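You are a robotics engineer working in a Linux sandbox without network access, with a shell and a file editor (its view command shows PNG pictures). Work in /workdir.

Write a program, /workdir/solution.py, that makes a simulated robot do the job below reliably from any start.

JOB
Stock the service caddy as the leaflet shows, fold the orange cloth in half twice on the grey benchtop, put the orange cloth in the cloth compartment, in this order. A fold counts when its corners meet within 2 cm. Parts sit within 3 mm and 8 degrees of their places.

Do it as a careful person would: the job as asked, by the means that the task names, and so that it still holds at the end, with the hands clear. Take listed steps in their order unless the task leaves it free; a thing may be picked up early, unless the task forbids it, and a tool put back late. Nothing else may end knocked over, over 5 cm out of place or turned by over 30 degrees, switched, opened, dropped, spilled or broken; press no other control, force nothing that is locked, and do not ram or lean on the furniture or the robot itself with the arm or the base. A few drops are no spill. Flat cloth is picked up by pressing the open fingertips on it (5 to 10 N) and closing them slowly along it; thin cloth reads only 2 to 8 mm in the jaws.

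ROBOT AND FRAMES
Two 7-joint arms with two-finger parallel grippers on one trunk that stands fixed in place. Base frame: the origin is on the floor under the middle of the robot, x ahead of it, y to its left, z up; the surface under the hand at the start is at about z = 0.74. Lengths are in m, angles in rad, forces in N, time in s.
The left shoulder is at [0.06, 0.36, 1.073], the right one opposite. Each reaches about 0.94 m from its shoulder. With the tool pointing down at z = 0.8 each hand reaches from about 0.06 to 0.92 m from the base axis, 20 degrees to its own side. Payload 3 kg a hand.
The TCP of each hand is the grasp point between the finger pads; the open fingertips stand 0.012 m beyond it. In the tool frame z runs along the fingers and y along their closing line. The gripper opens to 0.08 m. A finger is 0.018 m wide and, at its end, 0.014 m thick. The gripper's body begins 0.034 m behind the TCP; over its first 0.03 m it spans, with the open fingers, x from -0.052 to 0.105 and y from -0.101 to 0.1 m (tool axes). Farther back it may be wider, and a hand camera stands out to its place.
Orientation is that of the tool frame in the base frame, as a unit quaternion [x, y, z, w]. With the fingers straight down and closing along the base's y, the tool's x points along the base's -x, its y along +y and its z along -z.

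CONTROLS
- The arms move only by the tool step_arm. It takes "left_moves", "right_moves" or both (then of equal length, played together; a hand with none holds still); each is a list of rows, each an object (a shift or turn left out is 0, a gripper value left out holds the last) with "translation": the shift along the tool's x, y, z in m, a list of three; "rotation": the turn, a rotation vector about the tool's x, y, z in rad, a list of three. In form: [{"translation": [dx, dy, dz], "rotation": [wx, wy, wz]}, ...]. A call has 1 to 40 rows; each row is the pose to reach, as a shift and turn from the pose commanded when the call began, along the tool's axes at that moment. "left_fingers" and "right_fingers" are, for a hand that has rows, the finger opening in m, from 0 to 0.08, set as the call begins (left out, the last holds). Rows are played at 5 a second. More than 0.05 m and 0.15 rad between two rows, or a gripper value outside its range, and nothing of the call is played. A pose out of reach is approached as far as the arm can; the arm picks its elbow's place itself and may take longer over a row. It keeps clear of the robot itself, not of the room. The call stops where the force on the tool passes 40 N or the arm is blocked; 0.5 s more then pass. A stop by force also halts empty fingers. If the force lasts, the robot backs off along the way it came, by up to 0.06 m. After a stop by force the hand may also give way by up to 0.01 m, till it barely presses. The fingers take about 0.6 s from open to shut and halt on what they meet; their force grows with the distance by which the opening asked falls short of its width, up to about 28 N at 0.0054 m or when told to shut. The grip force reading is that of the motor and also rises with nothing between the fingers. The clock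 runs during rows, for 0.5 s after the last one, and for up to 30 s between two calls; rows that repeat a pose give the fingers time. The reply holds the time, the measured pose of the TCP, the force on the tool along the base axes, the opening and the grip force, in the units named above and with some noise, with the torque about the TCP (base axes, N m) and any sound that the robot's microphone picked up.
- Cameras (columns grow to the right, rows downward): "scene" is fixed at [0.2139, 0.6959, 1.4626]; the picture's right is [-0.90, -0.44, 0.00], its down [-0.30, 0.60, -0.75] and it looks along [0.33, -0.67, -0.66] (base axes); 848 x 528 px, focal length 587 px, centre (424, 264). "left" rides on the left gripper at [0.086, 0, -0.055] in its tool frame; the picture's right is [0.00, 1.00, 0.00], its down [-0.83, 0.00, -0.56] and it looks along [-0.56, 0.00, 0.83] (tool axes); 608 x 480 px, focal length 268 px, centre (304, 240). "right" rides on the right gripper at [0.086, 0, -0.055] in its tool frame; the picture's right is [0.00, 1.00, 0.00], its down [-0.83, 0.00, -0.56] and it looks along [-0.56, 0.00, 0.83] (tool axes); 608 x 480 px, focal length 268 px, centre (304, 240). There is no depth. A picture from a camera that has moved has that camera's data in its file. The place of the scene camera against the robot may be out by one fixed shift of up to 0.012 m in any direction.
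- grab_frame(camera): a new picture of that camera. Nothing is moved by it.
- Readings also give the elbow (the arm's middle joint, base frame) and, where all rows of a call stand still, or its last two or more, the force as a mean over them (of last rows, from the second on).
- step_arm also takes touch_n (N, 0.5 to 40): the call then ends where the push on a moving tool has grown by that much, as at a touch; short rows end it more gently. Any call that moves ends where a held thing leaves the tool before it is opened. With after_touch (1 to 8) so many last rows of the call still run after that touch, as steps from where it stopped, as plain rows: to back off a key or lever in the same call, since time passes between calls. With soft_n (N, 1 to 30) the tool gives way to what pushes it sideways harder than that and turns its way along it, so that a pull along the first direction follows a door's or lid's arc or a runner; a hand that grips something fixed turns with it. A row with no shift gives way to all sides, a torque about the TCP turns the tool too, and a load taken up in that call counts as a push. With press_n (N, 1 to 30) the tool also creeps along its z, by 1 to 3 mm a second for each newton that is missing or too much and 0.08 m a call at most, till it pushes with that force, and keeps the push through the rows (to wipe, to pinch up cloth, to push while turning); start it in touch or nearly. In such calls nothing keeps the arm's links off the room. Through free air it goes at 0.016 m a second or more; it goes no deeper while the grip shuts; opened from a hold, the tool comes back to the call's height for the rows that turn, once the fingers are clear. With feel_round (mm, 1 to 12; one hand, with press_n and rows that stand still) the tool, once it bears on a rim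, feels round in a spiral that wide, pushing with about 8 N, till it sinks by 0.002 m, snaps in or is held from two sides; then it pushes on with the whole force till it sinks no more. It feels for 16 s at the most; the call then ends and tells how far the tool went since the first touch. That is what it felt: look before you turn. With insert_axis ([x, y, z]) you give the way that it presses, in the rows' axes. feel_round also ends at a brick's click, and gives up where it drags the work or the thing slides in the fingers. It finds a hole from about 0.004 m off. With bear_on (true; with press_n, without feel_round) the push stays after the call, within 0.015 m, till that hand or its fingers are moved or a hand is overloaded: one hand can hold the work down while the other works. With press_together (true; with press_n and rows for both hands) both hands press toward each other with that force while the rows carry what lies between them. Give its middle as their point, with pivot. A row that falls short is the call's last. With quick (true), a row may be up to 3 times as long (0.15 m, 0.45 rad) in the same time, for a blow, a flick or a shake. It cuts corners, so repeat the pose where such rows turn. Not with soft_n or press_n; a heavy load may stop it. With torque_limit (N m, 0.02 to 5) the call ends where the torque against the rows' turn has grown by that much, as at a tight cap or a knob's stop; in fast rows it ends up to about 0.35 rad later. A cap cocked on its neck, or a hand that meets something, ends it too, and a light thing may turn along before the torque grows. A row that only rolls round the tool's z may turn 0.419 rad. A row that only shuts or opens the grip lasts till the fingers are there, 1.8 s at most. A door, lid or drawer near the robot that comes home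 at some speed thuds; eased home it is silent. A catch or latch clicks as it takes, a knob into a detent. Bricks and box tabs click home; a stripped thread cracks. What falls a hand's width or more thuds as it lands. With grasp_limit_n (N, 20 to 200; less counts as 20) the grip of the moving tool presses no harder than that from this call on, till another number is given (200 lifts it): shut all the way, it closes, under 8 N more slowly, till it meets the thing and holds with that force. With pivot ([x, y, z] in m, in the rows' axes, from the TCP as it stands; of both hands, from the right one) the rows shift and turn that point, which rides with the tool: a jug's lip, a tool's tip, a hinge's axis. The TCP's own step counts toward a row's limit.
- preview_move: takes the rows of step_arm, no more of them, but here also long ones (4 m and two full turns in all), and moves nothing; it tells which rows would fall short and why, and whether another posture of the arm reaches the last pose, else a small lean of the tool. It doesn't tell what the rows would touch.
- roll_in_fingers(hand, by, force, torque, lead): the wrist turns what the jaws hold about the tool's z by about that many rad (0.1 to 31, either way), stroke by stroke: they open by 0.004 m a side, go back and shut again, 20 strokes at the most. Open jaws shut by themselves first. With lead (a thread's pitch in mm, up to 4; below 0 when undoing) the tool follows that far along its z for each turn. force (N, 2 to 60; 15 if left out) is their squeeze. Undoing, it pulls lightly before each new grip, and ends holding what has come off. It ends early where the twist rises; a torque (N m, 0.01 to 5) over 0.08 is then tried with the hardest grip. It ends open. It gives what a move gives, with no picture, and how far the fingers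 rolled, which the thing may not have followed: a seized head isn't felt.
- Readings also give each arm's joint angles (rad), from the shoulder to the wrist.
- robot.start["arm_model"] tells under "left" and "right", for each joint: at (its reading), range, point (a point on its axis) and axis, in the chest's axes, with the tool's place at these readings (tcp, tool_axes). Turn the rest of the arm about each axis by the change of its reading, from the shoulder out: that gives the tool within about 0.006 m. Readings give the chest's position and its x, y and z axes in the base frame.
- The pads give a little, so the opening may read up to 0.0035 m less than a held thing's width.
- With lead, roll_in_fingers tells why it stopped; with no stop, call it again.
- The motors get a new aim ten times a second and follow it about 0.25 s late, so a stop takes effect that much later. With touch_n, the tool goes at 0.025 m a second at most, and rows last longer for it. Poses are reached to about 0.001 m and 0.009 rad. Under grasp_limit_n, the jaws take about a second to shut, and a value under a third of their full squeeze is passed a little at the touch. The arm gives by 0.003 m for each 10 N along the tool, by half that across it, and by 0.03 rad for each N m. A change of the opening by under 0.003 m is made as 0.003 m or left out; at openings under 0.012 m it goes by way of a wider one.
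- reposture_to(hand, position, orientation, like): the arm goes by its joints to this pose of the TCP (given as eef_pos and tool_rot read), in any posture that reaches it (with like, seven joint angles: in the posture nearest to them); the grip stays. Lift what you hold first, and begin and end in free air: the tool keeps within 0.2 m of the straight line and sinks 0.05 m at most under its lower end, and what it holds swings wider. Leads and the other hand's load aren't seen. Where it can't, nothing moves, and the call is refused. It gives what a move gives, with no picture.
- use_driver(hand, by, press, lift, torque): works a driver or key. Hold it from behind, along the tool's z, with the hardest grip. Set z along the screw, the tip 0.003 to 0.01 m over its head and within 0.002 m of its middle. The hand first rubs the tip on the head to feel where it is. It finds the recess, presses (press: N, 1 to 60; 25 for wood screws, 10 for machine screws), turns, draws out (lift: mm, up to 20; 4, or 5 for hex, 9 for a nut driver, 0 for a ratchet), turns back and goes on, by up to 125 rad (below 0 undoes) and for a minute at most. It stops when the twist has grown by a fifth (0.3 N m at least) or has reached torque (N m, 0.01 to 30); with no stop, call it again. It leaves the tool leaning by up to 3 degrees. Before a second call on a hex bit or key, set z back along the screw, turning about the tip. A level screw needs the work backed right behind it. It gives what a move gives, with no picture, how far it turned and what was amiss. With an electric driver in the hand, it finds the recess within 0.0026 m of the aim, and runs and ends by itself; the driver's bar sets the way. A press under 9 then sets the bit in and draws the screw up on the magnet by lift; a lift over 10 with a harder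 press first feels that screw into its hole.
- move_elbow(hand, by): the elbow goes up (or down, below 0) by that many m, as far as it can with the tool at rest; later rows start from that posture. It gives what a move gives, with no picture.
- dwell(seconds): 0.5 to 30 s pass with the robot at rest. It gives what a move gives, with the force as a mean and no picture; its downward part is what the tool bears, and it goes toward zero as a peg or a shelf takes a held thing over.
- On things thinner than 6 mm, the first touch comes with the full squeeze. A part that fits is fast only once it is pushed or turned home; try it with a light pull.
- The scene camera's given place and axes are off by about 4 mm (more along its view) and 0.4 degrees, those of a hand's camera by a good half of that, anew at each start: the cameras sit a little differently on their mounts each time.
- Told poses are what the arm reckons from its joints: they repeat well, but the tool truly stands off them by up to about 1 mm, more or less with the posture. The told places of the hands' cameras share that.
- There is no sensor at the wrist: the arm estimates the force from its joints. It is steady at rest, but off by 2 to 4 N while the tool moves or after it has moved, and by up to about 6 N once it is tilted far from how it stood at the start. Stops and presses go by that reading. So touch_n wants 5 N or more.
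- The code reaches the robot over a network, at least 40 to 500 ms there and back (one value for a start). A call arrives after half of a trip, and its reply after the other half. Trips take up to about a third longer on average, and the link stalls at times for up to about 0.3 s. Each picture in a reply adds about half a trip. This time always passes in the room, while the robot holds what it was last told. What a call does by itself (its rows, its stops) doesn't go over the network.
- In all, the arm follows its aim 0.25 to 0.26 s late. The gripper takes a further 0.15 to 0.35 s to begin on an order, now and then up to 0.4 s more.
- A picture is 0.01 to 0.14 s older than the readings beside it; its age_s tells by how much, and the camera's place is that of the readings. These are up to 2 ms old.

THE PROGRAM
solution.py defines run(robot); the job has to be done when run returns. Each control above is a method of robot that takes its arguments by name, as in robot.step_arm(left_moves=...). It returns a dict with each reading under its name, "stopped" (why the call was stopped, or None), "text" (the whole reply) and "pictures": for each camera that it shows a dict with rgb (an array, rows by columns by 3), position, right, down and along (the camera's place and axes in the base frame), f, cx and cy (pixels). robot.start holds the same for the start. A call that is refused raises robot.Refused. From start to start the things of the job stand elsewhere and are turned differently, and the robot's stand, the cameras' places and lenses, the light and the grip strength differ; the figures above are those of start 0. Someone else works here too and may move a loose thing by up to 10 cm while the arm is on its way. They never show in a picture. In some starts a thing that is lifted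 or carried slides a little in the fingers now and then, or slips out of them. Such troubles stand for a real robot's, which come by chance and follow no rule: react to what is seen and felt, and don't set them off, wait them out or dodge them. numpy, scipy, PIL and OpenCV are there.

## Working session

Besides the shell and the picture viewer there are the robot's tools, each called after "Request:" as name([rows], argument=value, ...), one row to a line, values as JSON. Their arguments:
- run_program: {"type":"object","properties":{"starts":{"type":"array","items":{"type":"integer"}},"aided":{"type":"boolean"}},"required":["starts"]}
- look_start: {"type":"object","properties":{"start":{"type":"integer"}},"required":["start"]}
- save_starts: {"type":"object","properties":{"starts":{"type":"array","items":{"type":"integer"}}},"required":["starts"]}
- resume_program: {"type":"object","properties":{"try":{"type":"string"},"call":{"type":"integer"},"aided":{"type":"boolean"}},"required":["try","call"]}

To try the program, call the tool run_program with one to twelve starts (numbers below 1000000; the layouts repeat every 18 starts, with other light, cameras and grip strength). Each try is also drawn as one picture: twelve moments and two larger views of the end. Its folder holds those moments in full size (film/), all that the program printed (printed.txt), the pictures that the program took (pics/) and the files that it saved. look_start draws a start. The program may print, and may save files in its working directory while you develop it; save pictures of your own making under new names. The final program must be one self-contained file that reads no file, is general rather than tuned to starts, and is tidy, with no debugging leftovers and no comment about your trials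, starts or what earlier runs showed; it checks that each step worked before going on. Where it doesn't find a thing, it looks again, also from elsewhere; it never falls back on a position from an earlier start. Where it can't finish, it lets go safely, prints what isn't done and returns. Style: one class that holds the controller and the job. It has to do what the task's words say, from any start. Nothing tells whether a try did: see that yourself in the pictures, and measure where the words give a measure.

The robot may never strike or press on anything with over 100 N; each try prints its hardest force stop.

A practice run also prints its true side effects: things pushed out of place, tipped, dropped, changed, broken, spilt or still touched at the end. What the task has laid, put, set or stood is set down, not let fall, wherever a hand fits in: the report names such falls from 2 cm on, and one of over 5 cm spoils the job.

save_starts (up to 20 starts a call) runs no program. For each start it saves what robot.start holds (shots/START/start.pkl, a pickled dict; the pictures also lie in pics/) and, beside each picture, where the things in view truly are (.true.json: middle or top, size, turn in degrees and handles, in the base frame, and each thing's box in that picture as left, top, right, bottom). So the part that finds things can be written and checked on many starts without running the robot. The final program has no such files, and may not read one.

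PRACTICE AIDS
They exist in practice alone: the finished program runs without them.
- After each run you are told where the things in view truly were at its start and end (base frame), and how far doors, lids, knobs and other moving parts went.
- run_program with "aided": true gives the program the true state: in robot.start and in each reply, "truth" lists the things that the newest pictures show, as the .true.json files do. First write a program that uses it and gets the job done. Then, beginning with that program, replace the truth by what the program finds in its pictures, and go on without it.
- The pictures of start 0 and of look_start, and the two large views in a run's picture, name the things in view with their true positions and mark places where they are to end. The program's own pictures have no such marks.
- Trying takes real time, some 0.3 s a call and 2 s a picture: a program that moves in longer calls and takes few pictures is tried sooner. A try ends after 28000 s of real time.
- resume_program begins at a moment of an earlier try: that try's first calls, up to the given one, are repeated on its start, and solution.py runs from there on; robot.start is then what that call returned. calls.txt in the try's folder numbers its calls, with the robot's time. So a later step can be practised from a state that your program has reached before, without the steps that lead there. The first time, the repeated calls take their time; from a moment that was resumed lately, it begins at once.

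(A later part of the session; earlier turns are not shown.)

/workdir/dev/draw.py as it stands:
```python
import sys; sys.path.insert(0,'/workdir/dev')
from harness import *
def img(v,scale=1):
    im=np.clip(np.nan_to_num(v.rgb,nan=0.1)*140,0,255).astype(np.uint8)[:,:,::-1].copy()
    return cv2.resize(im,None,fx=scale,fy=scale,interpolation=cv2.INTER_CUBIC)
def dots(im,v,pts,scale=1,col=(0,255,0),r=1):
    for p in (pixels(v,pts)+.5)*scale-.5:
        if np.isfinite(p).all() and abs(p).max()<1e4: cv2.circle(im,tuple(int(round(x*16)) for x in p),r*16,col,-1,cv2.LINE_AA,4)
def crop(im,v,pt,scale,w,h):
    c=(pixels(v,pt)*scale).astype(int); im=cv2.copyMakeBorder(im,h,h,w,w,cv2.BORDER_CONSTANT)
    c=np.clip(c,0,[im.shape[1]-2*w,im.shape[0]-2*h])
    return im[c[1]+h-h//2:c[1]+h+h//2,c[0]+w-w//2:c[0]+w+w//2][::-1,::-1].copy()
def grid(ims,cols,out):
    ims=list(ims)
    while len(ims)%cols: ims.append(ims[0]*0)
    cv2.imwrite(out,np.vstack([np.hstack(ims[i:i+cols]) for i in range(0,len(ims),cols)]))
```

```bash
cd /workdir; cat src/c_see.py | sed -n 235,401p
```

```text
    free = spread > 0
    pivot = place(matrix[:3, 3]) if axes is None else axes

    def moved(state):
        full = np.zeros(6)
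        full[free] = state
        return pivot @ place(full[:3], full[3:]) @ np.linalg.inv(pivot) @ matrix

    state, share = fit_edges(views, lambda s, view: (view.camera, moved(s)), outline, spread[free], reaches,
                             bright_inside)
    return moved(state), share


def distinct(scored, count, apart):
    """The best few of (score, place) pairs that lie apart from each other."""
    best = []
    for _, matrix in sorted(scored, key=lambda pair: -pair[0]):
        if len(best) < count and all(np.linalg.norm(matrix[:3, 3] - other[:3, 3]) > apart for other in best):
            best.append(matrix)
    return best


def sweep(views, feature, inside, outside, origins, yaws, count=1):
    """Among level places, those where the feature is highest inside as against outside."""
    scored = []
    images = [feature(view).astype(np.float32) for view in views]
    for yaw in yaws:
        turn = place((0, 0, 0), yaw)
        contrast = np.hstack([sample(image, pixels(view, carry(turn, inside) + origins[:, None]))
                              - sample(image, pixels(view, carry(turn, outside) + origins[:, None]))
                              for view, image in zip(views, images)])
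        scores = np.nan_to_num(mean_seen(np.clip(contrast, -1, 1), 0.25), nan=-1)
        scored += [(scores[i], place(origins[i], yaw)) for i in np.argsort(-scores)[:20 * count]]
    return distinct(scored, count, 0.025)


# ---------------------------------------------------------------- the cloth's outline

def traced(mask, origin, pitch):
    """The outline of the largest patch in a map, counter-clockwise, with a point every 2 mm."""
    rings = cv2.findContours(mask.astype(np.uint8), cv2.RETR_EXTERNAL, cv2.CHAIN_APPROX_NONE)[0]
    ring = max(rings, key=cv2.contourArea, default=np.zeros((0, 1, 2)))[:, 0, ::-1] * pitch + origin
    if len(ring) < 40:
        return None
    ring = gaussian_filter1d(ring[::1 if signed_area(ring) > 0 else -1], 1.5, axis=0, mode="wrap")
    length = np.r_[0, np.cumsum(np.linalg.norm(ring - np.roll(ring, -1, 0), axis=1))]
    marks = np.arange(0, length[-1], 0.002)
    return np.stack([np.interp(marks, length[:-1], values, period=length[-1]) for values in ring.T], 1)


def cross(a, b):
    return a[..., 0] * b[..., 1] - a[..., 1] * b[..., 0]


def square_to(way):
    """The direction a quarter turn to the left of this one."""
    return np.array([-way[1], way[0]])


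def signed_area(ring):
    return cross(ring, np.roll(ring, -1, 0)).sum() / 2


def stretch_of(ring, first, last):
    return ring[np.arange(first, last + 1) % len(ring)]


def line_through(points):
    """The middle and direction of the line that fits the points, and their largest distance from it."""
    middle = points.mean(0)
    direction = np.linalg.svd(points - middle, full_matrices=False)[2][0]
    direction *= np.sign(direction @ (points[-1] - points[0]) + 1e-9)
    return middle, direction, np.abs(cross(points - middle, direction)).max()


def meeting(line, other):
    (p, d, _), (q, e, _) = line, other
    return p + d * cross(q - p, e) / cross(d, e)


def tip_hold(ring, index, inset=0.023):
    """Where to pinch a tip of the outline, and the heading across which the fingers close best."""
    inward = square_to(unit(ring[(index + 15) % len(ring)] - ring[index - 15]))
    return ring[index] + inset * inward, heading(inward)


def tips_of(ring):
    """The outline's convex corners, each as its index and its inner angle."""
    ahead, behind = [unit(np.roll(ring, -k, 0) - ring) for k in (12, -12)]
    angles = np.arctan2(cross(ahead, behind), (ahead * behind).sum(1)) % (2 * math.pi)
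    return [(i, angles[i]) for i in np.flatnonzero((angles < 2.9) & (angles == minimum_filter1d(angles, 21, mode="wrap")))]


def corner_of(ring, way):
    """The corner that is foremost this way.

    If it is square, its tip is where the edges would meet, and lack how far the cloth stays from there.
    """
    index = np.argmax(ring @ way)
    after, before = [line_through(stretch_of(ring, index + a, index + b)) for a, b in ((14, 40), (-40, -14))]
    square = cross(before[1], after[1]) > math.cos(0.3) and max(before[2], after[2]) < 0.005
    tip = meeting(before, after) if square else ring[index]
    return Bag(index=index, square=square, tip=tip, lack=np.linalg.norm(ring - tip, axis=1).min())


def tip_pairs(ring, way):
    """Pairs of tips, one of them foremost this way; first those that are likeliest to be the ends of one hem."""
    found, behind = [], (ring @ way).max() - ring @ way
    for (i, first), (j, second) in itertools.permutations(tips_of(ring), 2):
        chord, between = ring[j] - ring[i], stretch_of(ring, i, i + (j - i) % len(ring))
        length = np.linalg.norm(chord)
        if length > 0.14 and len(between) <= len(ring) / 2 + 1:
            faults = (0.7 * (max(0, first - 1.7) + max(0, second - 1.7)), 5 * abs(length - 0.27),
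                      10 * min(line_through(between)[2], 0.03), 0.4 * abs(chord[0]) / length,
                      12 * min(behind[[i, j]]), max(behind[[i, j]]))
            found.append((sum(faults), (i, j)))
    return [pair for _, pair in sorted(found)]


def near_hem(ring):
    """The near edge between its corners. It is whole if it is one hem, and neat if no corner is turned up."""
    left, right = corner_of(ring, (-1, 0.7)), corner_of(ring, (-1, -0.7))
    width = math.dist(left.tip, right.tip)
    whole = left.square and right.square and abs(width - CLOTH_SIDE) < 0.02
    return Bag(left=left, right=right, width=width, along=unit(right.tip - left.tip), whole=whole,
               neat=whole and max(left.lack, right.lack) < TUNE.lack)


def hem_holds(hem, inset):
    """Where the left and the right hand pinch the ends of a hem, so far inside it."""
    return [(corner.tip + inset * square_to(hem.along) + side * TUNE.side * hem.along, heading(hem.along))
            for corner, side in ((hem.left, 1), (hem.right, -1))]


def middle_holds(ring, hem):
    """Where they pinch the middles of the sides that rise from a hem; None unless it lies flat up to there."""
    spots = []
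    for corner, side in ((hem.left, -1), (hem.right, 1)):
        edge = stretch_of(ring, *sorted(corner.index + side * np.array([12, 86])))
        _, direction, crookedness = line_through(edge)
        if crookedness > 0.005:
            return None
        middle = edge[np.argmin(np.abs(np.linalg.norm(edge - corner.tip, axis=1) - CLOTH_SIDE / 2))]
        spots.append(middle + HEM_INSET * square_to(direction))
    flat = abs(math.dist(*spots) + 2 * HEM_INSET - CLOTH_SIDE) < 0.024
    return [(spot, heading(hem.along) + TUNE.across * math.pi / 2) for spot in spots] if flat else None


def oblong_of(ring, length):
    """The outline as an oblong of this length and half the cloth's width; None if it is nothing like it.

    corners is where its sides meet, counter-clockwise from the far left, and excess by how much
    each side that begins there is too long.
    """
    box = cv2.boxPoints(cv2.minAreaRect(ring.astype(np.float32)))
    box = box[::1 if signed_area(box) > 0 else -1]
    box = np.roll(box, -np.argmax(box.sum(1)), 0)
    ends = (ring @ unit(unit(box - np.roll(box, 1, 0)) + unit(box - np.roll(box, -1, 0))).T).argmax(0)
    tips, counts, sides = ring[ends], (np.roll(ends, -1) - ends) % len(ring), np.array([HALF, length] * 2)
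    misses = np.r_[np.linalg.norm(tips - np.roll(tips, -1, 0), axis=1) - sides,
                   np.linalg.norm(tips[:2] - tips[2:], axis=1) - math.hypot(HALF, length)]
    if np.abs(misses).max() > 0.025 or signed_area(ring) < 0.93 * signed_area(tips):
        return None
    lines = [line_through(stretch_of(ring, end + 10, end + count - 10)) for end, count in zip(ends, counts)]
    corners = np.array([meeting(a, b) for a, b in zip(lines[-1:] + lines, lines)])
    return Bag(corners=corners, excess=np.linalg.norm(corners - np.roll(corners, -1, 0), axis=1) - sides,
               lack=cdist(corners, ring).min(1), crookedness=np.array([line[2] for line in lines]))
```

```bash
cd /workdir; tail -n 3 runs/056_start34/calls.txt | cut -c1-900; cat src/b_geom.py | sed -n 1,239p
```

```text
112 231.7 s step_arm
113 233.8 s step_arm
114 240.4 s step_arm


# ---------------------------------------------------------------- geometry

def unit(v):
    return v / (np.linalg.norm(v, axis=-1, keepdims=True) + 1e-12)


def wrap(angle, around=0.0, period=2 * math.pi):
    return (angle - around + period / 2) % period - period / 2 + around


def heading(v):
    return math.atan2(v[1], v[0])


def place(origin, turn=(0, 0, 0)):
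    """The matrix of a place, from its origin and a rotation vector or a yaw."""
    matrix = np.eye(4)
    matrix[:3, :3] = Rotation.from_rotvec(UP * turn if np.isscalar(turn) else turn).as_matrix()
    matrix[:3, 3] = origin
    return matrix


def carry(matrix, points):
    return np.asarray(points) @ matrix[:3, :3].T + matrix[:3, 3]


def tool_place(pose):
    matrix = place(pose[:3])
    matrix[:3, :3] = Rotation.from_euler("ZYX", [pose[3], -pose[4], pose[5]]).as_matrix() * [-1, 1, -1]
    return matrix


def tool_pose(hand, matrix):
    """The pose of a tool place, with the yaw taken within the wrist's range."""
    yaw, pitch, roll = Rotation.from_matrix(matrix[:3, :3] * [-1, 1, -1]).as_euler("ZYX")
    middle = heading(matrix[:3, 3] - SHOULDER[hand]) - SIDE[hand] * math.pi / 4
    return np.r_[matrix[:3, 3], wrap(yaw, middle), -pitch, roll]


def pose_at(point, yaw=0.0, pitch=0.0, roll=0.0):
    return np.r_[point, yaw, pitch, roll]


def shifted(pose, by):
    return pose + np.r_[by, 0, 0, 0]


def lifted(poses, by):
    return {hand: shifted(pose, UP * by) for hand, pose in poses.items()}


def backed(pose, distance):
    return shifted(pose, -distance * tool_place(pose)[:3, 2])


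def viewing(point, distance, yaw=0.0, pitch=-0.3):
    """The tool pose whose camera has the point in the clear part of its picture."""
    axes = tool_place(pose_at((0, 0, 0), yaw, pitch))[:3, :3]
    camera = np.asarray(point) - distance * axes @ [-0.37, 0, 0.93]
    return pose_at(camera - axes @ [0.086, 0, -0.055], yaw, pitch)


def steps_between(a, b, step, turn=0.13):
    return max(1, math.ceil(max(np.linalg.norm(b[:3] - a[:3]) / step, np.linalg.norm(b[3:] - a[3:]) / turn)))


def subdivided(course, count):
    return np.vstack([np.linspace(a, b, count + 1)[1:] for a, b in zip(course, course[1:])])


def lattice(*axes):
    return np.stack(np.meshgrid(*axes, indexing="ij"), -1).reshape(-1, len(axes))


def block(low, high, pitch):
    return lattice(*[np.linspace(a, b, math.ceil((b - a) / pitch) + 1) for a, b in zip(low, high)])


def along_ring(ring, pitch, shortest=0.0):
    """Points along the sides of a closed polygon that are long enough, and its direction at each."""
    points, directions = [], []
    for a, b in zip(ring, np.roll(ring, -1, 0)):
        length = np.linalg.norm(b - a)
        count = max(int(length > shortest), round(length / pitch))
        share = (np.arange(count) + 1) / (count + 1)
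        points.append(a + share[:, None] * (b - a))
        directions.append(np.tile(unit(b - a), (count, 1)))
    return np.vstack(points), np.vstack(directions)


def rectangle(size, z=0.0):
    return np.c_[np.array([[1, 1], [-1, 1], [-1, -1], [1, -1]]) * np.array(size[:2]) / 2, np.full(4, z)]


def lies(matrix):
    return matrix[2, 2] < 0.7


def end_for_end(thing, matrix):
    return matrix @ place(UP * thing.body.top, (math.pi, 0, 0))


def postures(thing, fallen, step):
    """The ways in which a part can stand, or lie, on the origin."""
    if not fallen:
        return [place((0, 0, 0), yaw) for yaw in np.arange(0, step / 2 if thing.round else 3.1, step)]
    return [place(UP * thing.size[side] / 2, yaw) @ place((0, 0, 0), (0, math.pi / 2, 0))
            @ place(-UP * thing.height / 2, side * math.pi / 2)
            for side in range(2 - thing.round) for yaw in np.arange(0, 6.2 if len(thing.solids) > 1 else 3.1, step)]


def squared(thing, in_hand):
    """How a part sits in the tool's frame once the closing pads have squared it up."""
    local = in_hand[1, :3] * [1, 1, 0]
    across = in_hand[:3, :3] @ unit(local if thing.round else local * (np.abs(local) == np.abs(local).max()))
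    matrix = place((0, 0, 0), np.cross(across, [0, 1, 0])) @ in_hand
    matrix[1, 3] = 0
    return matrix


def solid_distance(shape, matrix, points):
    local = (points - matrix[:3, 3]) @ matrix[:3, :3]
    if shape.round:
        across = np.linalg.norm(local[:, :2], axis=1, keepdims=True) - shape.size[0] / 2
    else:
        across = np.abs(local[:, :2]) - shape.size / 2
    gaps = np.c_[across, np.maximum(local[:, 2] - shape.top, shape.bottom - local[:, 2])]
    return np.linalg.norm(np.maximum(gaps, 0), axis=1) + np.minimum(gaps.max(1), 0)


def caddy_distance(matrix, points):
    """Distance from the caddy, with only the cloth compartment taken as hollow."""
    local = (points - matrix[:3, 3]) @ matrix[:3, :3]
    outside = (np.abs(local[:, :2]) - np.array(CADDY_SIZE[:2]) / 2).max(1)
    hollow = COMPARTMENT_SIZE / 2 - np.abs(local[:, :2] - COMPARTMENT_MIDDLE).max(1)
    return np.maximum.reduce([outside, hollow, local[:, 2] - CADDY_SIZE[2]])


def leaflet_distance(matrix, points):
    """Distance from the leaflet with its stand, whose origin is the middle of its foot."""
    x, y, z = ((points - matrix[:3, 3]) @ matrix[:3, :3]).T
    slope = unit(np.subtract(LEAFLET_TOP, LEAFLET_FOOT))
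    front = np.maximum(z * slope[0] - x * slope[1], -x)
    gaps = np.c_[np.maximum.reduce([front, z - LEAFLET_TOP[1], x - LEAFLET_DEPTH]), np.abs(y) - LEAFLET_WIDTH / 2]
    return np.linalg.norm(np.maximum(gaps, 0), axis=1) + np.minimum(gaps.max(1), 0)


# ---------------------------------------------------------------- the arm's shape

HAND_BODY = np.vstack([
    block((-0.013, -0.096, -0.034), (0.013, 0.096, -0.034), 0.012),
    block((-0.023, -0.102, -0.066), (0.023, 0.102, -0.066), 0.024),
    block((-0.023, -0.102, -0.115), (0.023, 0.102, -0.115), 0.046),
    block((-0.052, -0.017, -0.083), (-0.028, 0.017, -0.043), 0.024),
    block((0.024, -0.016, -0.044), (0.108, 0.016, -0.044), 0.017),
    block((0.072, -0.016, -0.083), (0.108, 0.016, -0.064), 0.024),
])
PAD = block((-0.009, 0, -0.005), (0.009, 0.0145, FINGERTIP), 0.009)
KNUCKLE = np.vstack([block((-0.010, 0.010, -0.012), (0.010, 0.020, -0.012), 0.01),
                     block((-0.011, 0.010, -0.034), (0.011, 0.027, -0.021), 0.013)])


def fingers(opening, shape):
    one = shape + [0, opening / 2, 0]
    return one, one * [1, -1, 1]


def hand_balls(hand, pose):
    return np.vstack([np.c_[carry(tool_place(pose), HAND_BODY), np.full(len(HAND_BODY), 0.004)], arm_shape(hand, pose)[1]])


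def gap_between(balls, others):
    return (cdist(balls[:, :3], others[:, :3]) - balls[:, 3:] - others[:, 3]).min()


def arms_gap(poses):
    return gap_between(*[hand_balls(hand, pose) for hand, pose in poses.items()])


def leaned(pose, turn):
    """The pose, turned about its TCP by a rotation vector."""
    matrix = place(pose[:3], turn)[:3, :3] @ tool_place(pose)[:3, :3]
    yaw, pitch, roll = Rotation.from_matrix(matrix * [-1, 1, -1]).as_euler("ZYX")
    return pose_at(pose[:3], wrap(yaw, pose[3]), -pitch, roll)


def at_ease(hand, pose):
    """The pose, leaned no more than the arm needs far out or close to its shoulder."""
    outward = unit((pose[:3] - SHOULDER[hand]) * [1, 1, 0])
    for lean in sorted(np.arange(-19, 20) * 0.05, key=abs):
        eased = leaned(pose, lean * np.cross(outward, UP))
        flange = backed(eased, 0.207)[:3] - SHOULDER[hand]
        if math.hypot(*flange[:2]) > 0.33 and arm_shape(hand, shifted(eased, 0.02 * outward))[0]:
            return eased
    return pose


def kept_apart(poses):
    """The hands' poses at ease, and leaned away from each other till there is room between them."""
    if len(poses) == 1:
        return {hand: at_ease(hand, pose) for hand, pose in poses.items()}
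    axis = np.cross(UP, unit((poses["left"] - poses["right"])[:3]))
    for lean in np.arange(0, 0.75, 0.05):
        apart = {hand: at_ease(hand, leaned(pose, SIDE[hand] * lean * axis)) for hand, pose in poses.items()}
        if arms_gap(apart) > ELBOW_ROOM:
            break
    return apart


def arm_shape(hand, pose):
    """Whether the arm reaches the pose with its elbow up, and balls that cover its wrist."""
    matrix = tool_place(pose)
    axis = matrix[:3, 2]
    flange = pose[:3] - 0.207 * axis
    outward = unit((flange - SHOULDER[hand]) * [1, 1, 0])
    hinge = np.cross(outward, UP)
    for _ in range(4):
        offset = unit(np.cross(hinge, axis))
        wrist = flange - 0.088 * offset
        span = wrist - SHOULDER[hand]
        length = np.linalg.norm(span)
        outward = unit(span * [1, 1, 0])
        corner = math.acos(np.clip((0.3928**2 + length**2 - 0.3266**2) / (2 * 0.3928 * length), -1, 1))
        slope = math.asin(span[2] / length) - corner - 0.212
        forearm = outward * math.cos(slope) + UP * math.sin(slope)
        bend = np.cross(axis, forearm)
        hinge = unit(bend + 0.3 * max(0.0, 1 - np.linalg.norm(bend) / 0.5) * np.cross(outward, UP))
        hinge *= math.copysign(1, hinge @ np.cross(outward, UP) + 0.3)
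    flex = math.atan2(bend @ hinge, axis @ forearm)
    twist = wrap(math.atan2(hinge @ matrix[:3, 0], -hinge @ matrix[:3, 1]), pose[3] - heading(outward))
    twist *= SIDE[hand]
    sideways = abs(axis @ np.cross(outward, UP))
    reached = 0.215 < length < 0.695 and -3.4 < twist < 1.85 and (flex > 0.25 or flex > -0.4 and sideways < 0.08)
    inner = wrist + SIDE[hand] * 0.075 * hinge
    balls = [(pose[:3] - 0.14 * axis, 0.055), (flange, 0.06), (flange - 0.05 * axis, 0.055), (wrist, 0.065),
             (inner, 0.06), (inner - 0.1 * forearm, 0.06), (wrist - 0.22 * forearm, 0.075)]
    return reached, np.array([np.r_[centre, radius] for centre, radius in balls])
```

```bash
cd /workdir; grep -n "find_sockets\|STOP\|>> stock\|calibrate\|STOCKED" runs/056_start32/log.txt | cut -c1-220 | head -60
```

```text
17:  19   28.0 calibrate right (view, view, view, view) True -> 0.9935 [ 1.2736  0.6703 -0.1729] [-0.0699  3.3218  1.0393] caddy [[ 0.4558 -0.4537  0.7403] yaw 0.0 tilt 0.0] 
23:  24   40.8 calibrate left (view, view) False -> 0.9981 [2.7274 1.7317 0.1828] [ 3.1854 -0.6845  1.5689] caddy [[ 0.4558 -0.4537  0.7403] yaw 0.0 tilt 0.0] 
30:  30   50.3 >> stock white
45:  38   73.2 find_sockets (arr(192, 3)) -> [[ 0.4557 -0.4533  0.7402] yaw 0.0 tilt 0.0]  
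48:  40   77.1   . 6r r[0.5831, -0.3839, 0.7937] w0.0272 F[0.1, -0.5, 1.0] M[0.0, 0.19, 0.1] Z[1. 1.] {'touch_n': 9} STOP changed by as much as was asked; the command 
52:  43   80.4 find_sockets (arr(192, 3)) -> [[ 0.4558 -0.4534  0.7403] yaw 0.0 tilt 0.0]  
55:  43   80.4 >> stock black
71:  51   97.6 find_sockets (arr(32, 3)) -> [[ 0.4559 -0.4535  0.7401] yaw -0.0 tilt 0.0]  
74:  53  100.7   . 9r r[0.5861, -0.4299, 0.8184] w0.0155 F[-2.4, -0.3, -2.0] M[-0.07, -0.21, 0.0] Z[ 4. -4.] {'touch_n': 9} STOP changed by as much as was asked; the command 
80:  56  102.7 find_sockets (arr(32, 3)) -> [[ 0.4579 -0.4676  0.7403] yaw -1.9 tilt 0.0]  
85:  58  105.6 find_sockets (arr(32, 3)) -> [[ 0.4577 -0.4671  0.7402] yaw -1.9 tilt 0.0]  
92:  63  112.5 find_sockets (arr(32, 3)) -> [[ 0.4576 -0.4674  0.7401] yaw -1.9 tilt 0.0]  
95:  63  112.5 >> stock green
109:  70  128.4 find_sockets (arr(96, 3)) -> [[ 0.4578 -0.468   0.7401] yaw -1.9 tilt 0.0]  
116:  75  135.2 find_sockets (arr(96, 3)) -> [[ 0.458  -0.4683  0.7401] yaw -1.9 tilt 0.0]  
119:  75  135.2 >> stock brown
134:  83  155.5 find_sockets (arr(192, 3)) -> [[ 0.4577 -0.4688  0.7401] yaw -1.9 tilt 0.0]  
141:  88  162.4 find_sockets (arr(192, 3)) -> [[ 0.458  -0.4688  0.7403] yaw -1.9 tilt 0.0]  
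144:  88  162.4 >> stock yellow
158:  95  176.1 find_sockets (arr(96, 3)) -> [[ 0.4574 -0.4678  0.7405] yaw -1.9 tilt 0.0]  
165: 100  182.8 find_sockets (arr(96, 3)) -> [[ 0.4577 -0.468   0.7404] yaw -1.9 tilt 0.0]  
168: 100  182.8 >> stock purple
183: 108  197.2 find_sockets (arr(16, 3)) -> [[ 0.4577 -0.4683  0.7403] yaw -1.9 tilt 0.0]  
190: 113  204.1 find_sockets (arr(16, 3)) -> [[ 0.4577 -0.4683  0.7403] yaw -1.9 tilt 0.0]  
193: 113  204.1 >> stock blue
208: 121  222.3 find_sockets (arr(112, 3)) -> [[ 0.4576 -0.4686  0.7404] yaw -1.9 tilt 0.0]  
211: 123  226.2   . 6r r[0.5236, -0.495, 0.7853] w0.0165 F[1.4, 0.0, 2.0] M[-0.19, 0.22, 0.1] Z[ 6. -0.] {'touch_n': 9} STOP changed by as much as was asked; the command 
215: 126  229.4 find_sockets (arr(112, 3)) -> [[ 0.458  -0.4685  0.7404] yaw -1.9 tilt 0.0]  
218: 126  229.4 >> stock red
253: 147  271.4 find_sockets (arr(16, 3)) -> [[ 0.4577 -0.4691  0.7403] yaw -1.9 tilt 0.0]  
261: 152  278.1 find_sockets (arr(16, 3)) -> [[ 0.4579 -0.4685  0.7403] yaw -1.9 tilt 0.0]  
264: 152  278.1 STOCKED {'across': 1}
272: 161  293.8   . 6r r[0.3242, -0.2718, 0.7562] w0.0395 F[-0.2, -0.4, 0.6] M[-0.01, 0.18, -0.04] Z[338.   3.] {'touch_n': 10} STOP changed by as much as was asked; the command 
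300: 179  349.8   . 17r l[0.4029, 0.1449, 1.0702] w0.0025 F[0.3, 0.1, -0.1] M[0.01, -0.1, 0.04] Z[7. 1.] r[0.4017, -0.1463, 1.0712] w0.001 F[0.3, 0.4, 0.9] M[-0.1, 0.34, 0.15] Z[1. 2.] {'touch_n': 7} STOP the held thing 
316: 189  376.1   . 2r l[0.519, 0.1379, 0.7526] w0.0265 F[-0.7, -1.5, -0.8] M[0.09, -0.25, 0.02] Z[-2. -1.] oc [[0.231, 0.109, 0.666], [0.293, 0.168, 0.741], [0.531, 0.163, 0.746], [0.301, 0.16, 0.744]] {'press_n': 6.5, 
324: 195  393.3   . 14r l[0.4019, 0.1457, 1.0728] w0.0032 F[0.0, -7.4, -1.1] M[0.09, -0.03, -0.1] Z[-4.  1.] r[0.4031, -0.1456, 1.0718] w0.0035 F[-0.3, 6.3, 0.0] M[0.04, -0.02, 0.04] Z[-1. -2.] {'touch_n': 7} STOP change
367: 222  475.8   . 21r l[0.4026, 0.116, 1.0702] w0.0022 F[0.3, -3.0, 0.1] M[0.15, -0.15, -0.06] Z[-89. -54.] r[0.4027, -0.1155, 1.0716] w0.003 F[0.0, 0.9, 0.1] M[-0.01, 0.1, -0.04] Z[-76.  72.] {'touch_n': 7} STOP chang
404: 245  535.4   . 3r l[0.3266, 0.228, 0.7532] w0.0405 F[-0.3, -1.4, 1.5] M[0.16, -0.1, -0.02] Z[-1. -2.] oc [[0.309, 0.262, 0.714], [0.464, 0.239, 0.741], [0.449, -0.008, 0.745], [0.314, -0.014, 0.741]] {'press_n': 6.5
405: 246  536.9   . 2r l[0.3268, 0.2271, 0.755] w0.0 F[-1.0, -1.2, 0.7] M[0.12, -0.16, 0.01] Z[-1. -2.] oc [[0.305, 0.255, 0.717], [0.463, 0.239, 0.741], [0.449, -0.007, 0.745], [0.31, -0.009, 0.741]] {'press_n': 6.5, 'l
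410: 251  545.1   . 3r l[0.3261, 0.2278, 0.7538] w0.0535 F[-0.7, 0.0, 1.2] M[-0.1, -0.19, 0.05] Z[-4. -0.] oc [[0.304, 0.264, 0.718], [0.463, 0.239, 0.741], [0.449, -0.007, 0.745], [0.31, -0.009, 0.741]] {'press_n': 6.5,
411: 252  547.5   . 2r l[0.3262, 0.2278, 0.7535] w0.0022 F[0.9, 0.0, -1.6] M[-0.14, -0.06, -0.02] Z[-5.  3.] oc [[0.29, 0.259, 0.753], [0.461, 0.24, 0.74], [0.447, -0.006, 0.745], [0.306, 0.0, 0.741]] {'press_n': 6.5, 'l
419: 258  566.0   . 17r l[0.403, 0.1119, 1.0722] w0.0022 F[0.0, -5.3, -0.4] M[0.04, -0.05, 0.15] Z[0. 0.] r[0.4012, -0.1125, 1.0709] w0.0018 F[-0.3, 4.8, -0.4] M[-0.01, 0.07, 0.07] Z[-2. -1.] {'touch_n': 7} STOP changed 
447: 278  619.2   . 15r l[0.4025, 0.1281, 1.0706] w0.002 F[-0.3, -6.7, -0.4] M[0.27, 0.02, -0.08] Z[2. 6.] r[0.4032, -0.1294, 1.0708] w0.0018 F[-0.5, 2.8, -0.9] M[0.01, 0.05, 0.04] Z[-0.  0.] {'touch_n': 7} STOP changed 
492: 307  696.4   . 16r l[0.4029, 0.1183, 1.0703] w0.002 F[-0.5, -6.8, -1.1] M[0.23, -0.08, 0.11] Z[0. 0.] r[0.4043, -0.1194, 1.0699] w0.0018 F[0.3, 3.9, -0.2] M[-0.03, 0.21, -0.04] Z[1. 3.] {'touch_n': 7} STOP changed b
531: 331  755.8   . 3r l[0.3297, 0.2271, 0.7533] w0.0398 F[-0.1, -0.8, 4.6] M[-0.01, -0.05, 0.16] Z[ 4. -1.] oc [[0.438, 0.185, 0.741], [0.311, 0.259, 0.736], [0.309, -0.03, 0.741], [0.397, -0.043, 0.741]] {'press_n': 6.
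576: 360  840.1   . 3r l[0.3307, 0.2346, 0.7541] w0.0403 F[-2.1, -0.1, -1.1] M[0.09, -0.32, 0.04] Z[ 0. -3.] oc [[0.311, 0.273, 0.73], [0.374, 0.256, 0.731], [0.395, -0.033, 0.741], [0.311, -0.02, 0.741]] {'press_n': 6.5
577: 361  841.4   . 2r l[0.331, 0.2345, 0.7535] w0.0208 F[0.3, -2.0, 0.0] M[0.2, -0.08, 0.13] Z[ 0. -3.] oc [[0.306, 0.269, 0.748], [0.367, 0.256, 0.731], [0.395, -0.033, 0.741], [0.309, -0.018, 0.741]] {'press_n': 6.5, 
585: 367  861.2   . 16r l[0.4035, 0.1217, 1.0701] w0.002 F[0.1, -2.2, -0.3] M[0.16, -0.12, 0.01] Z[-3. -6.] r[0.4026, -0.1205, 1.0715] w0.0022 F[0.9, 1.1, 0.5] M[-0.01, 0.23, 0.11] Z[2. 1.] {'touch_n': 7} STOP changed by
```

```bash
cd /workdir; sed -n 55,94p runs/056_start32/log.txt | cut -c1-240; sed -n 95,108p runs/056_start34/log.txt | cut -c1-200 | head -0; grep -n "scan ->" runs/056_start34/log.txt | cut -c1-250
```

```text
  43   80.4 >> stock black
  43   80.4 >> pick black
  43   80.4 choose_grasp black -> {hand=right pose=[0.3695, 0.132, 0.7883, 0.3523, -0.0, 0.0] opening=0.0313 width=0.0153 cost=0.0633 slant=0 inserts=True}  
  44   85.7   . 18r r[0.3692, 0.1323, 0.829] w0.0312 F[-0.3, -0.4, -1.1] {'right_fingers': 0.0313}  
  45   85.7 measure black -> True [[0.3687 0.1337 0.7403] yaw 108.8 tilt 0.0] ERR [ 0.7 -0.3  1. ] -0.2 
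  46   87.3   . 3r r[0.3691, 0.1338, 0.8173] w0.0312 F[0.0, 0.4, 0.4]   
  47   89.2   . 6r r[0.3689, 0.1339, 0.7874] w0.0312 F[0.4, 0.9, -0.8] M[-0.18, 0.15, 0.16] Z[ 1. -4.] {'touch_n': 10}  
  48   91.2   . 5r r[0.3688, 0.1338, 0.7875] w0.0158 F[0.3, 0.9, -0.8] {'right_fingers': 0.0}  
  49   92.7   . 3r r[0.3889, 0.1139, 0.8028] w0.015 F[-0.7, -0.3, -2.1]   
  49   92.7 draw_in right -> None  
  49   92.7 pick black -> {hand=right pose=[0.3687, 0.1337, 0.7883, 0.3277, -0.0, 0.0] opening=0.0313 width=0.0153 cost=0.0633 slant=0 inserts=True}  
  49   92.7 >> insert black
  49   92.7 socket_yaw black -> 1.5716  
  50   97.6   . 20r r[0.584, -0.4297, 0.8373] w0.015 F[0.7, 1.4, -1.1]   
  51   97.6 measure_held right True -> 0.3872 inhand [0.0001 0.     0.0472] lean 0.001 ERR [-0.1  8.2 18.8] ttilt 1 
  51   97.6 measure_held right -> 0.3872 inhand [0.0001 0.     0.0472] lean 0.001 ERR [-0.1  8.2 18.8] ttilt 1 
  51   97.6 find_sockets (arr(32, 3)) -> [[ 0.4559 -0.4535  0.7401] yaw -0.0 tilt 0.0]  
  51   97.6 socket_yaw black -> 1.5716  
  52   99.4   . 3r r[0.5859, -0.4282, 0.8222] w0.0152 F[-3.0, 5.3, 18.2]   
  53  100.7   . 9r r[0.5861, -0.4299, 0.8184] w0.0155 F[-2.4, -0.3, -2.0] M[-0.07, -0.21, 0.0] Z[ 4. -4.] {'touch_n': 9} STOP changed by as much as was asked; the command 
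  54  101.8   . 2r r[0.585, -0.4297, 0.8346] w0.0155 F[0.1, -0.2, -0.1]   
  54  101.8 socket_yaw black -> 1.5716  
  55  102.7   . 1r r[0.5838, -0.4304, 0.8382] w0.0155 F[0.0, 0.1, -0.7]   
  56  102.7 measure_held right -> 0.8815 inhand [ 0.0258 -0.0002  0.0586] lean -0.373 ERR [ 0.7  0.9 -0.9] ttilt 19 
  56  102.7 find_caddy [[ 0.4558 -0.4537  0.7403] yaw 0.0 tilt 0.0] 0.1100 0.3000 -> ([[ 0.4579 -0.4676  0.7401] yaw -1.9 tilt 0.0], 1.0000)  
  56  102.7 find_sockets (arr(32, 3)) -> [[ 0.4579 -0.4676  0.7403] yaw -1.9 tilt 0.0]  
  56  102.7 socket_yaw black -> 1.5375  
  56  102.7 socket_yaw black -> 1.5375  
  57  105.6   . 6r r[0.5864, -0.4456, 0.8546] w0.0155 F[0.5, 1.0, 0.7]   
  58  105.6 measure_held right -> 0.9654 inhand [ 0.0252 -0.      0.0579] lean -0.343 ERR [0.3 0.8 0.2] ttilt 3 
  58  105.6 find_sockets (arr(32, 3)) -> [[ 0.4577 -0.4671  0.7402] yaw -1.9 tilt 0.0]  
  58  105.6 socket_yaw black -> 1.5363  
  59  107.3   . 3r r[0.5862, -0.4447, 0.8292] w0.0155 F[0.3, 1.0, -0.6]   
  60  109.2   . 6r r[0.5867, -0.4442, 0.807] w0.0155 F[1.1, 1.1, 1.6] M[-0.19, 0.23, 0.2] Z[-340.   -3.] {'touch_n': 9}  
  61  111.2   . 5r r[0.5869, -0.4442, 0.806] w0.0255 F[1.2, 0.3, -0.4] {'right_fingers': 0.0248}  
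  62  112.5   . 3r r[0.586, -0.4574, 0.8436] w0.0255 F[2.3, 0.6, -1.7]   
  62  112.5 insert black -> True  cpu 1.4
  63  112.5 find_sockets (arr(32, 3)) -> [[ 0.4576 -0.4674  0.7401] yaw -1.9 tilt 0.0]  
  63  112.5 seated black -> True TRUE off [ 0.4  0.4 -1. ] yaw -92.0 tilt 0 
  63  112.5 stock black -> None  cpu 2.1
29:  30   49.3 scan -> None {'white': '3', 'black': '2', 'green': '2', 'brown': '2', 'yellow': '3', 'purple': '2', 'blue': '2', 'red': '1'} cpu 3.6
```

```bash
cd /workdir; cat dev/cs.py dev/pick.py; grep -H "#F1\|#F2\|#STOWED\|#in" runs/056_start*/log.txt | sed 's/runs.056_start//; s/.log.txt//' | cut -c1-170; ls runs/056_start*/cloth/e*
```

```text
"""cs.py glob: one line per run of the cloth rounds"""
import sys,glob,re
for run in sorted(sum([glob.glob('/workdir/runs/'+g) for g in sys.argv[1:]],[])):
    ev=[];on=False
    for l in open(run+'/log.txt'):
        w=l.split()
        if w[2:3]==['STOCKED']: on=True; ev.append('t'+w[1][:-2])
        if 'Error' in l and 'cap' not in l and 'raise' not in l: ev.append(l.strip()[:80])
        if not on or len(w)<3: continue
        if w[2]=='TRUE': ev.append(f'|{w[0]}:{w[-2][1:] if w[-2][0]=="0" else w[-2]}')
        elif w[2]=='PLAN':
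            k=re.search(r'kind=(\w+)',l).group(1)
            ev.append(k[0].upper()+('v' if 'neat=False' in l else ''))
        elif w[2]=='keep_hold' and w[4]!='None': ev.append('KEEP')
        elif "press_n" in l and "fingers': 0.0}" in l:
            x=1e4*float(re.search(r' w(\S+)',l).group(1))
            if x<10 or x>45 or 'STOP' in l: ev.append('w%.0f'%x+('!' if 'STOP' in l else ''))
        elif 'held thing left' in l: ev.append('SLIP')
        elif 'out of reach' in l: ev.append('SHORT')
        elif 'STOP' in l and 'changed by' not in l: ev.append('STOP')
        elif w[2] in('pinch','hang','trail','stow','fold_again','fold_once','lay_out','hand_over') and '-> False' in l: ev.append('no'+w[2])
        elif w[2]=='trailing':
            ev.append('tr:'+('None' if w[3]=='None' else ','.join('%.0f'%(1e3*float(x)) if q=='True' else 'x' for q,x in re.findall(r'square=(\w+).*?lack=([\d.]+)',l))+'/%.0f'%(1e3*float(re.search(r'width=([\d.]+)',l).group(1)))))
        elif w[2]=='#bench': pass
        elif w[2].startswith('#'): ev.append(' '.join(w[2:]).replace('True','+').replace('False','-'))
        if w[0].isdigit(): last=w[1]
    print(run.split('_')[-1][5:]+':',' '.join(ev),'T'+last[:-2] if on else '')
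"""pick.py cols width run:first-last ... : sheet of cloth pictures"""
import sys; sys.path.insert(0,'/workdir/dev')
from draw import *
import glob
ims=[]; W=int(sys.argv[2])
for a in sys.argv[3:]:
    r,*o=a.split(':'); lo,hi=map(int,o[0].split('-')) if o and o[0] else (0,9999); tags=o[1] if len(o)>1 else None
    for d in sorted(glob.glob('/workdir/runs/'+r)):
        for p in sorted(glob.glob(d+'/cloth/*.png')+glob.glob(d+'/cloth/*.jpg'),key=lambda p:p[-8:-4]):
            t=p.split('/')[-1][0]; t='0' if t.isdigit() else t
            if lo<=int(p[-8:-4])<=hi and (t in tags if tags else p.endswith('png')):
                i=cv2.resize(cv2.imread(p),(W,W*3//4),interpolation=cv2.INTER_AREA)
                if p.endswith('jpg'): cv2.putText(i,d[-7:].split('t')[-1]+' '+p[-9:-4],(3,12),0,.4,(0,255,255),1)
                ims.append(i)
grid(ims,int(sys.argv[1]),'/tmp/a.png')
32: 242  527.0 #F1 [[154,-20,28],[135,6,4]] none
32: 298  671.2 #F1 [[158,-21,25],[178,3,9]] none
32: 328  746.2 #F1 [[126,-72,8],[88,-13,0]] e18,-8,42,-1 l12,10,5,15 c5,4,9,8
32: 357  831.0 #F1 [[58,-15,6],[-84,13,0]] none
32: 419  984.5 #F1 [[-56,1,12],[-24,-2,0]] none
35: 327  670.0 #F1 [[-84,8,7],[-37,2,7]] e37,-27,21,0 l20,4,12,2 c13,3,1,2
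36: 346  864.0 #F1 [[-5,-67,88],[248,-111,33]] none
36: 375  953.5 #F1 [[0,4,2],[-4,7,1]] e0,1,-2,-14 l1,6,5,1 c3,3,1,5
36: 390  996.1 #F2 [[4,-4,0],[9,-9,4],[11,1,18]] d13/21 e2,5,2,1 l2,2,6,4 c1,1,1,1
37: 248  486.9 #F1 [[-1,-5,2],[-2,14,1]] e2,8,-2,-4 l1,12,8,5 c3,4,1,3
37: 265  527.3 #F2 [[2,6,1],[-3,-3,7],[-3,8,7]] d11/12 e4,7,-3,2 l4,3,4,2 c1,1,0,1
37: 282  580.7 #in e5,-0,-2,2 l3,2,1,2 c1,1,1,1
37: 282  580.7 #STOWED True [[0,-2,1],[5,1,5],[-4,-1,6]] d9/9 out -6
37: 376  841.1 #F1 [[2,-1,6],[2,-3,1]] e2,-7,0,-1 l1,6,7,3 c3,3,1,4
37: 393  879.4 #F2 [[1,-4,0],[6,2,0],[0,6,5]] d10/11 e6,-1,0,-0 l2,5,4,3 c1,1,1,1
37: 410  932.1 #in e2,10,-1,-1 l2,11,6,1 c2,5,1,1
37: 410  932.1 #STOWED True [[4,1,0],[0,1,1],[17,16,5]] d23/24 out -20
38: 314  716.6 #F1 [[-44,15,1],[1,9,1]] none
38: 429 1006.9 #F1 [[137,2,27],[176,4,3]] none
39: 275  574.9 #F1 [[1,-5,11],[-4,-4,1]] e0,-4,-0,-2 l2,3,1,2 c2,2,2,2
39: 292  614.1 #F2 [[-3,-4,1],[-1,6,2],[3,2,16]] d10/17 e6,5,-2,-3 l2,2,2,1 c1,1,1,1
39: 309  666.5 #in e6,7,-3,2 l2,9,1,2 c2,1,1,1
39: 309  666.5 #STOWED True [[-5,1,5],[4,1,6],[9,3,19]] d14/21 out -11
39: 408  952.8 #F1 [[0,14,7],[3,13,1]] e1,-1,-1,-14 l2,4,3,1 c3,2,1,2
39: 425  993.1 #F2 [[4,10,1],[4,-4,2],[9,13,20]] d18/25 e1,8,-1,-1 l3,1,2,0 c1,2,1,1
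39: 442 1045.9 #in e5,0,-3,5 l4,3,2,2 c1,1,1,1
39: 442 1045.9 #STOWED True [[0,-3,1],[-2,-1,2],[10,-6,15]] d13/19 out -9
40: 214  459.2 #F1 [[2,0,4],[-20,-3,5]] e1,-4,-3,-5 l2,6,4,4 c3,2,2,4
40: 231  501.6 #F2 [[-18,7,3],[-23,0,4],[-24,8,6]] d25/26 e-0,-4,4,-4 l1,2,4,5 c2,1,1,1
40: 296  693.3 #F1 [[-31,-23,21],[1,-31,4]] e4,4,-4,-10 l4,10,3,3 c7,4,1,5
40: 391  973.0 #F1 [[-18,-6,32],[4,16,0]] e-2,-10,-1,-4 l3,1,3,5 c2,2,1,3
40: 406 1014.1 #F2 [[3,19,0],[-5,22,0],[16,5,21]] d27/34 e4,6,-1,5 l4,4,5,2 c1,1,1,1
41: 228  501.6 #F1 [[69,-62,22],[131,-2,23]] none
41: 257  583.2 #F1 [[-77,-13,17],[-42,-24,1]] none
41: 318  736.4 #F1 [[-53,5,2],[-63,0,6]] none
41: 412  965.8 #F1 [[-37,-3,9],[-3,12,0]] none
41: 441 1047.8 #F1 [[43,-6,8],[-67,9,3]] none
42: 260  589.4 #F1 [[-6,-2,17],[-2,-4,1]] e-6,-0,2,-4 l3,5,5,4 c4,2,1,2
42: 277  630.4 #F2 [[1,-8,1],[-7,7,2],[1,1,9]] d17/17 e6,-0,2,4 l5,4,8,1 c1,1,1,2
42: 294  684.9 #in e4,15,-1,6 l3,14,3,2 c1,4,1,1
42: 294  684.9 #STOWED False [[-8,-3,0],[3,6,0],[5,12,3]] d20/20 out -14
runs/056_start37/cloth/e0284.jpg
runs/056_start37/cloth/e0412.jpg
runs/056_start39/cloth/e0311.jpg
runs/056_start39/cloth/e0444.jpg
runs/056_start42/cloth/e0296.jpg
```

```bash
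cd /workdir; python dev/pick.py 5 380 '056_start3[79]::abe' '056_start42::abe' '056_start40::ab' '056_start36:370-400:ab'; python -c "
import cv2; print(cv2.imread('/tmp/a.png').shape)"
```

```text
(1425, 1900, 3)
```

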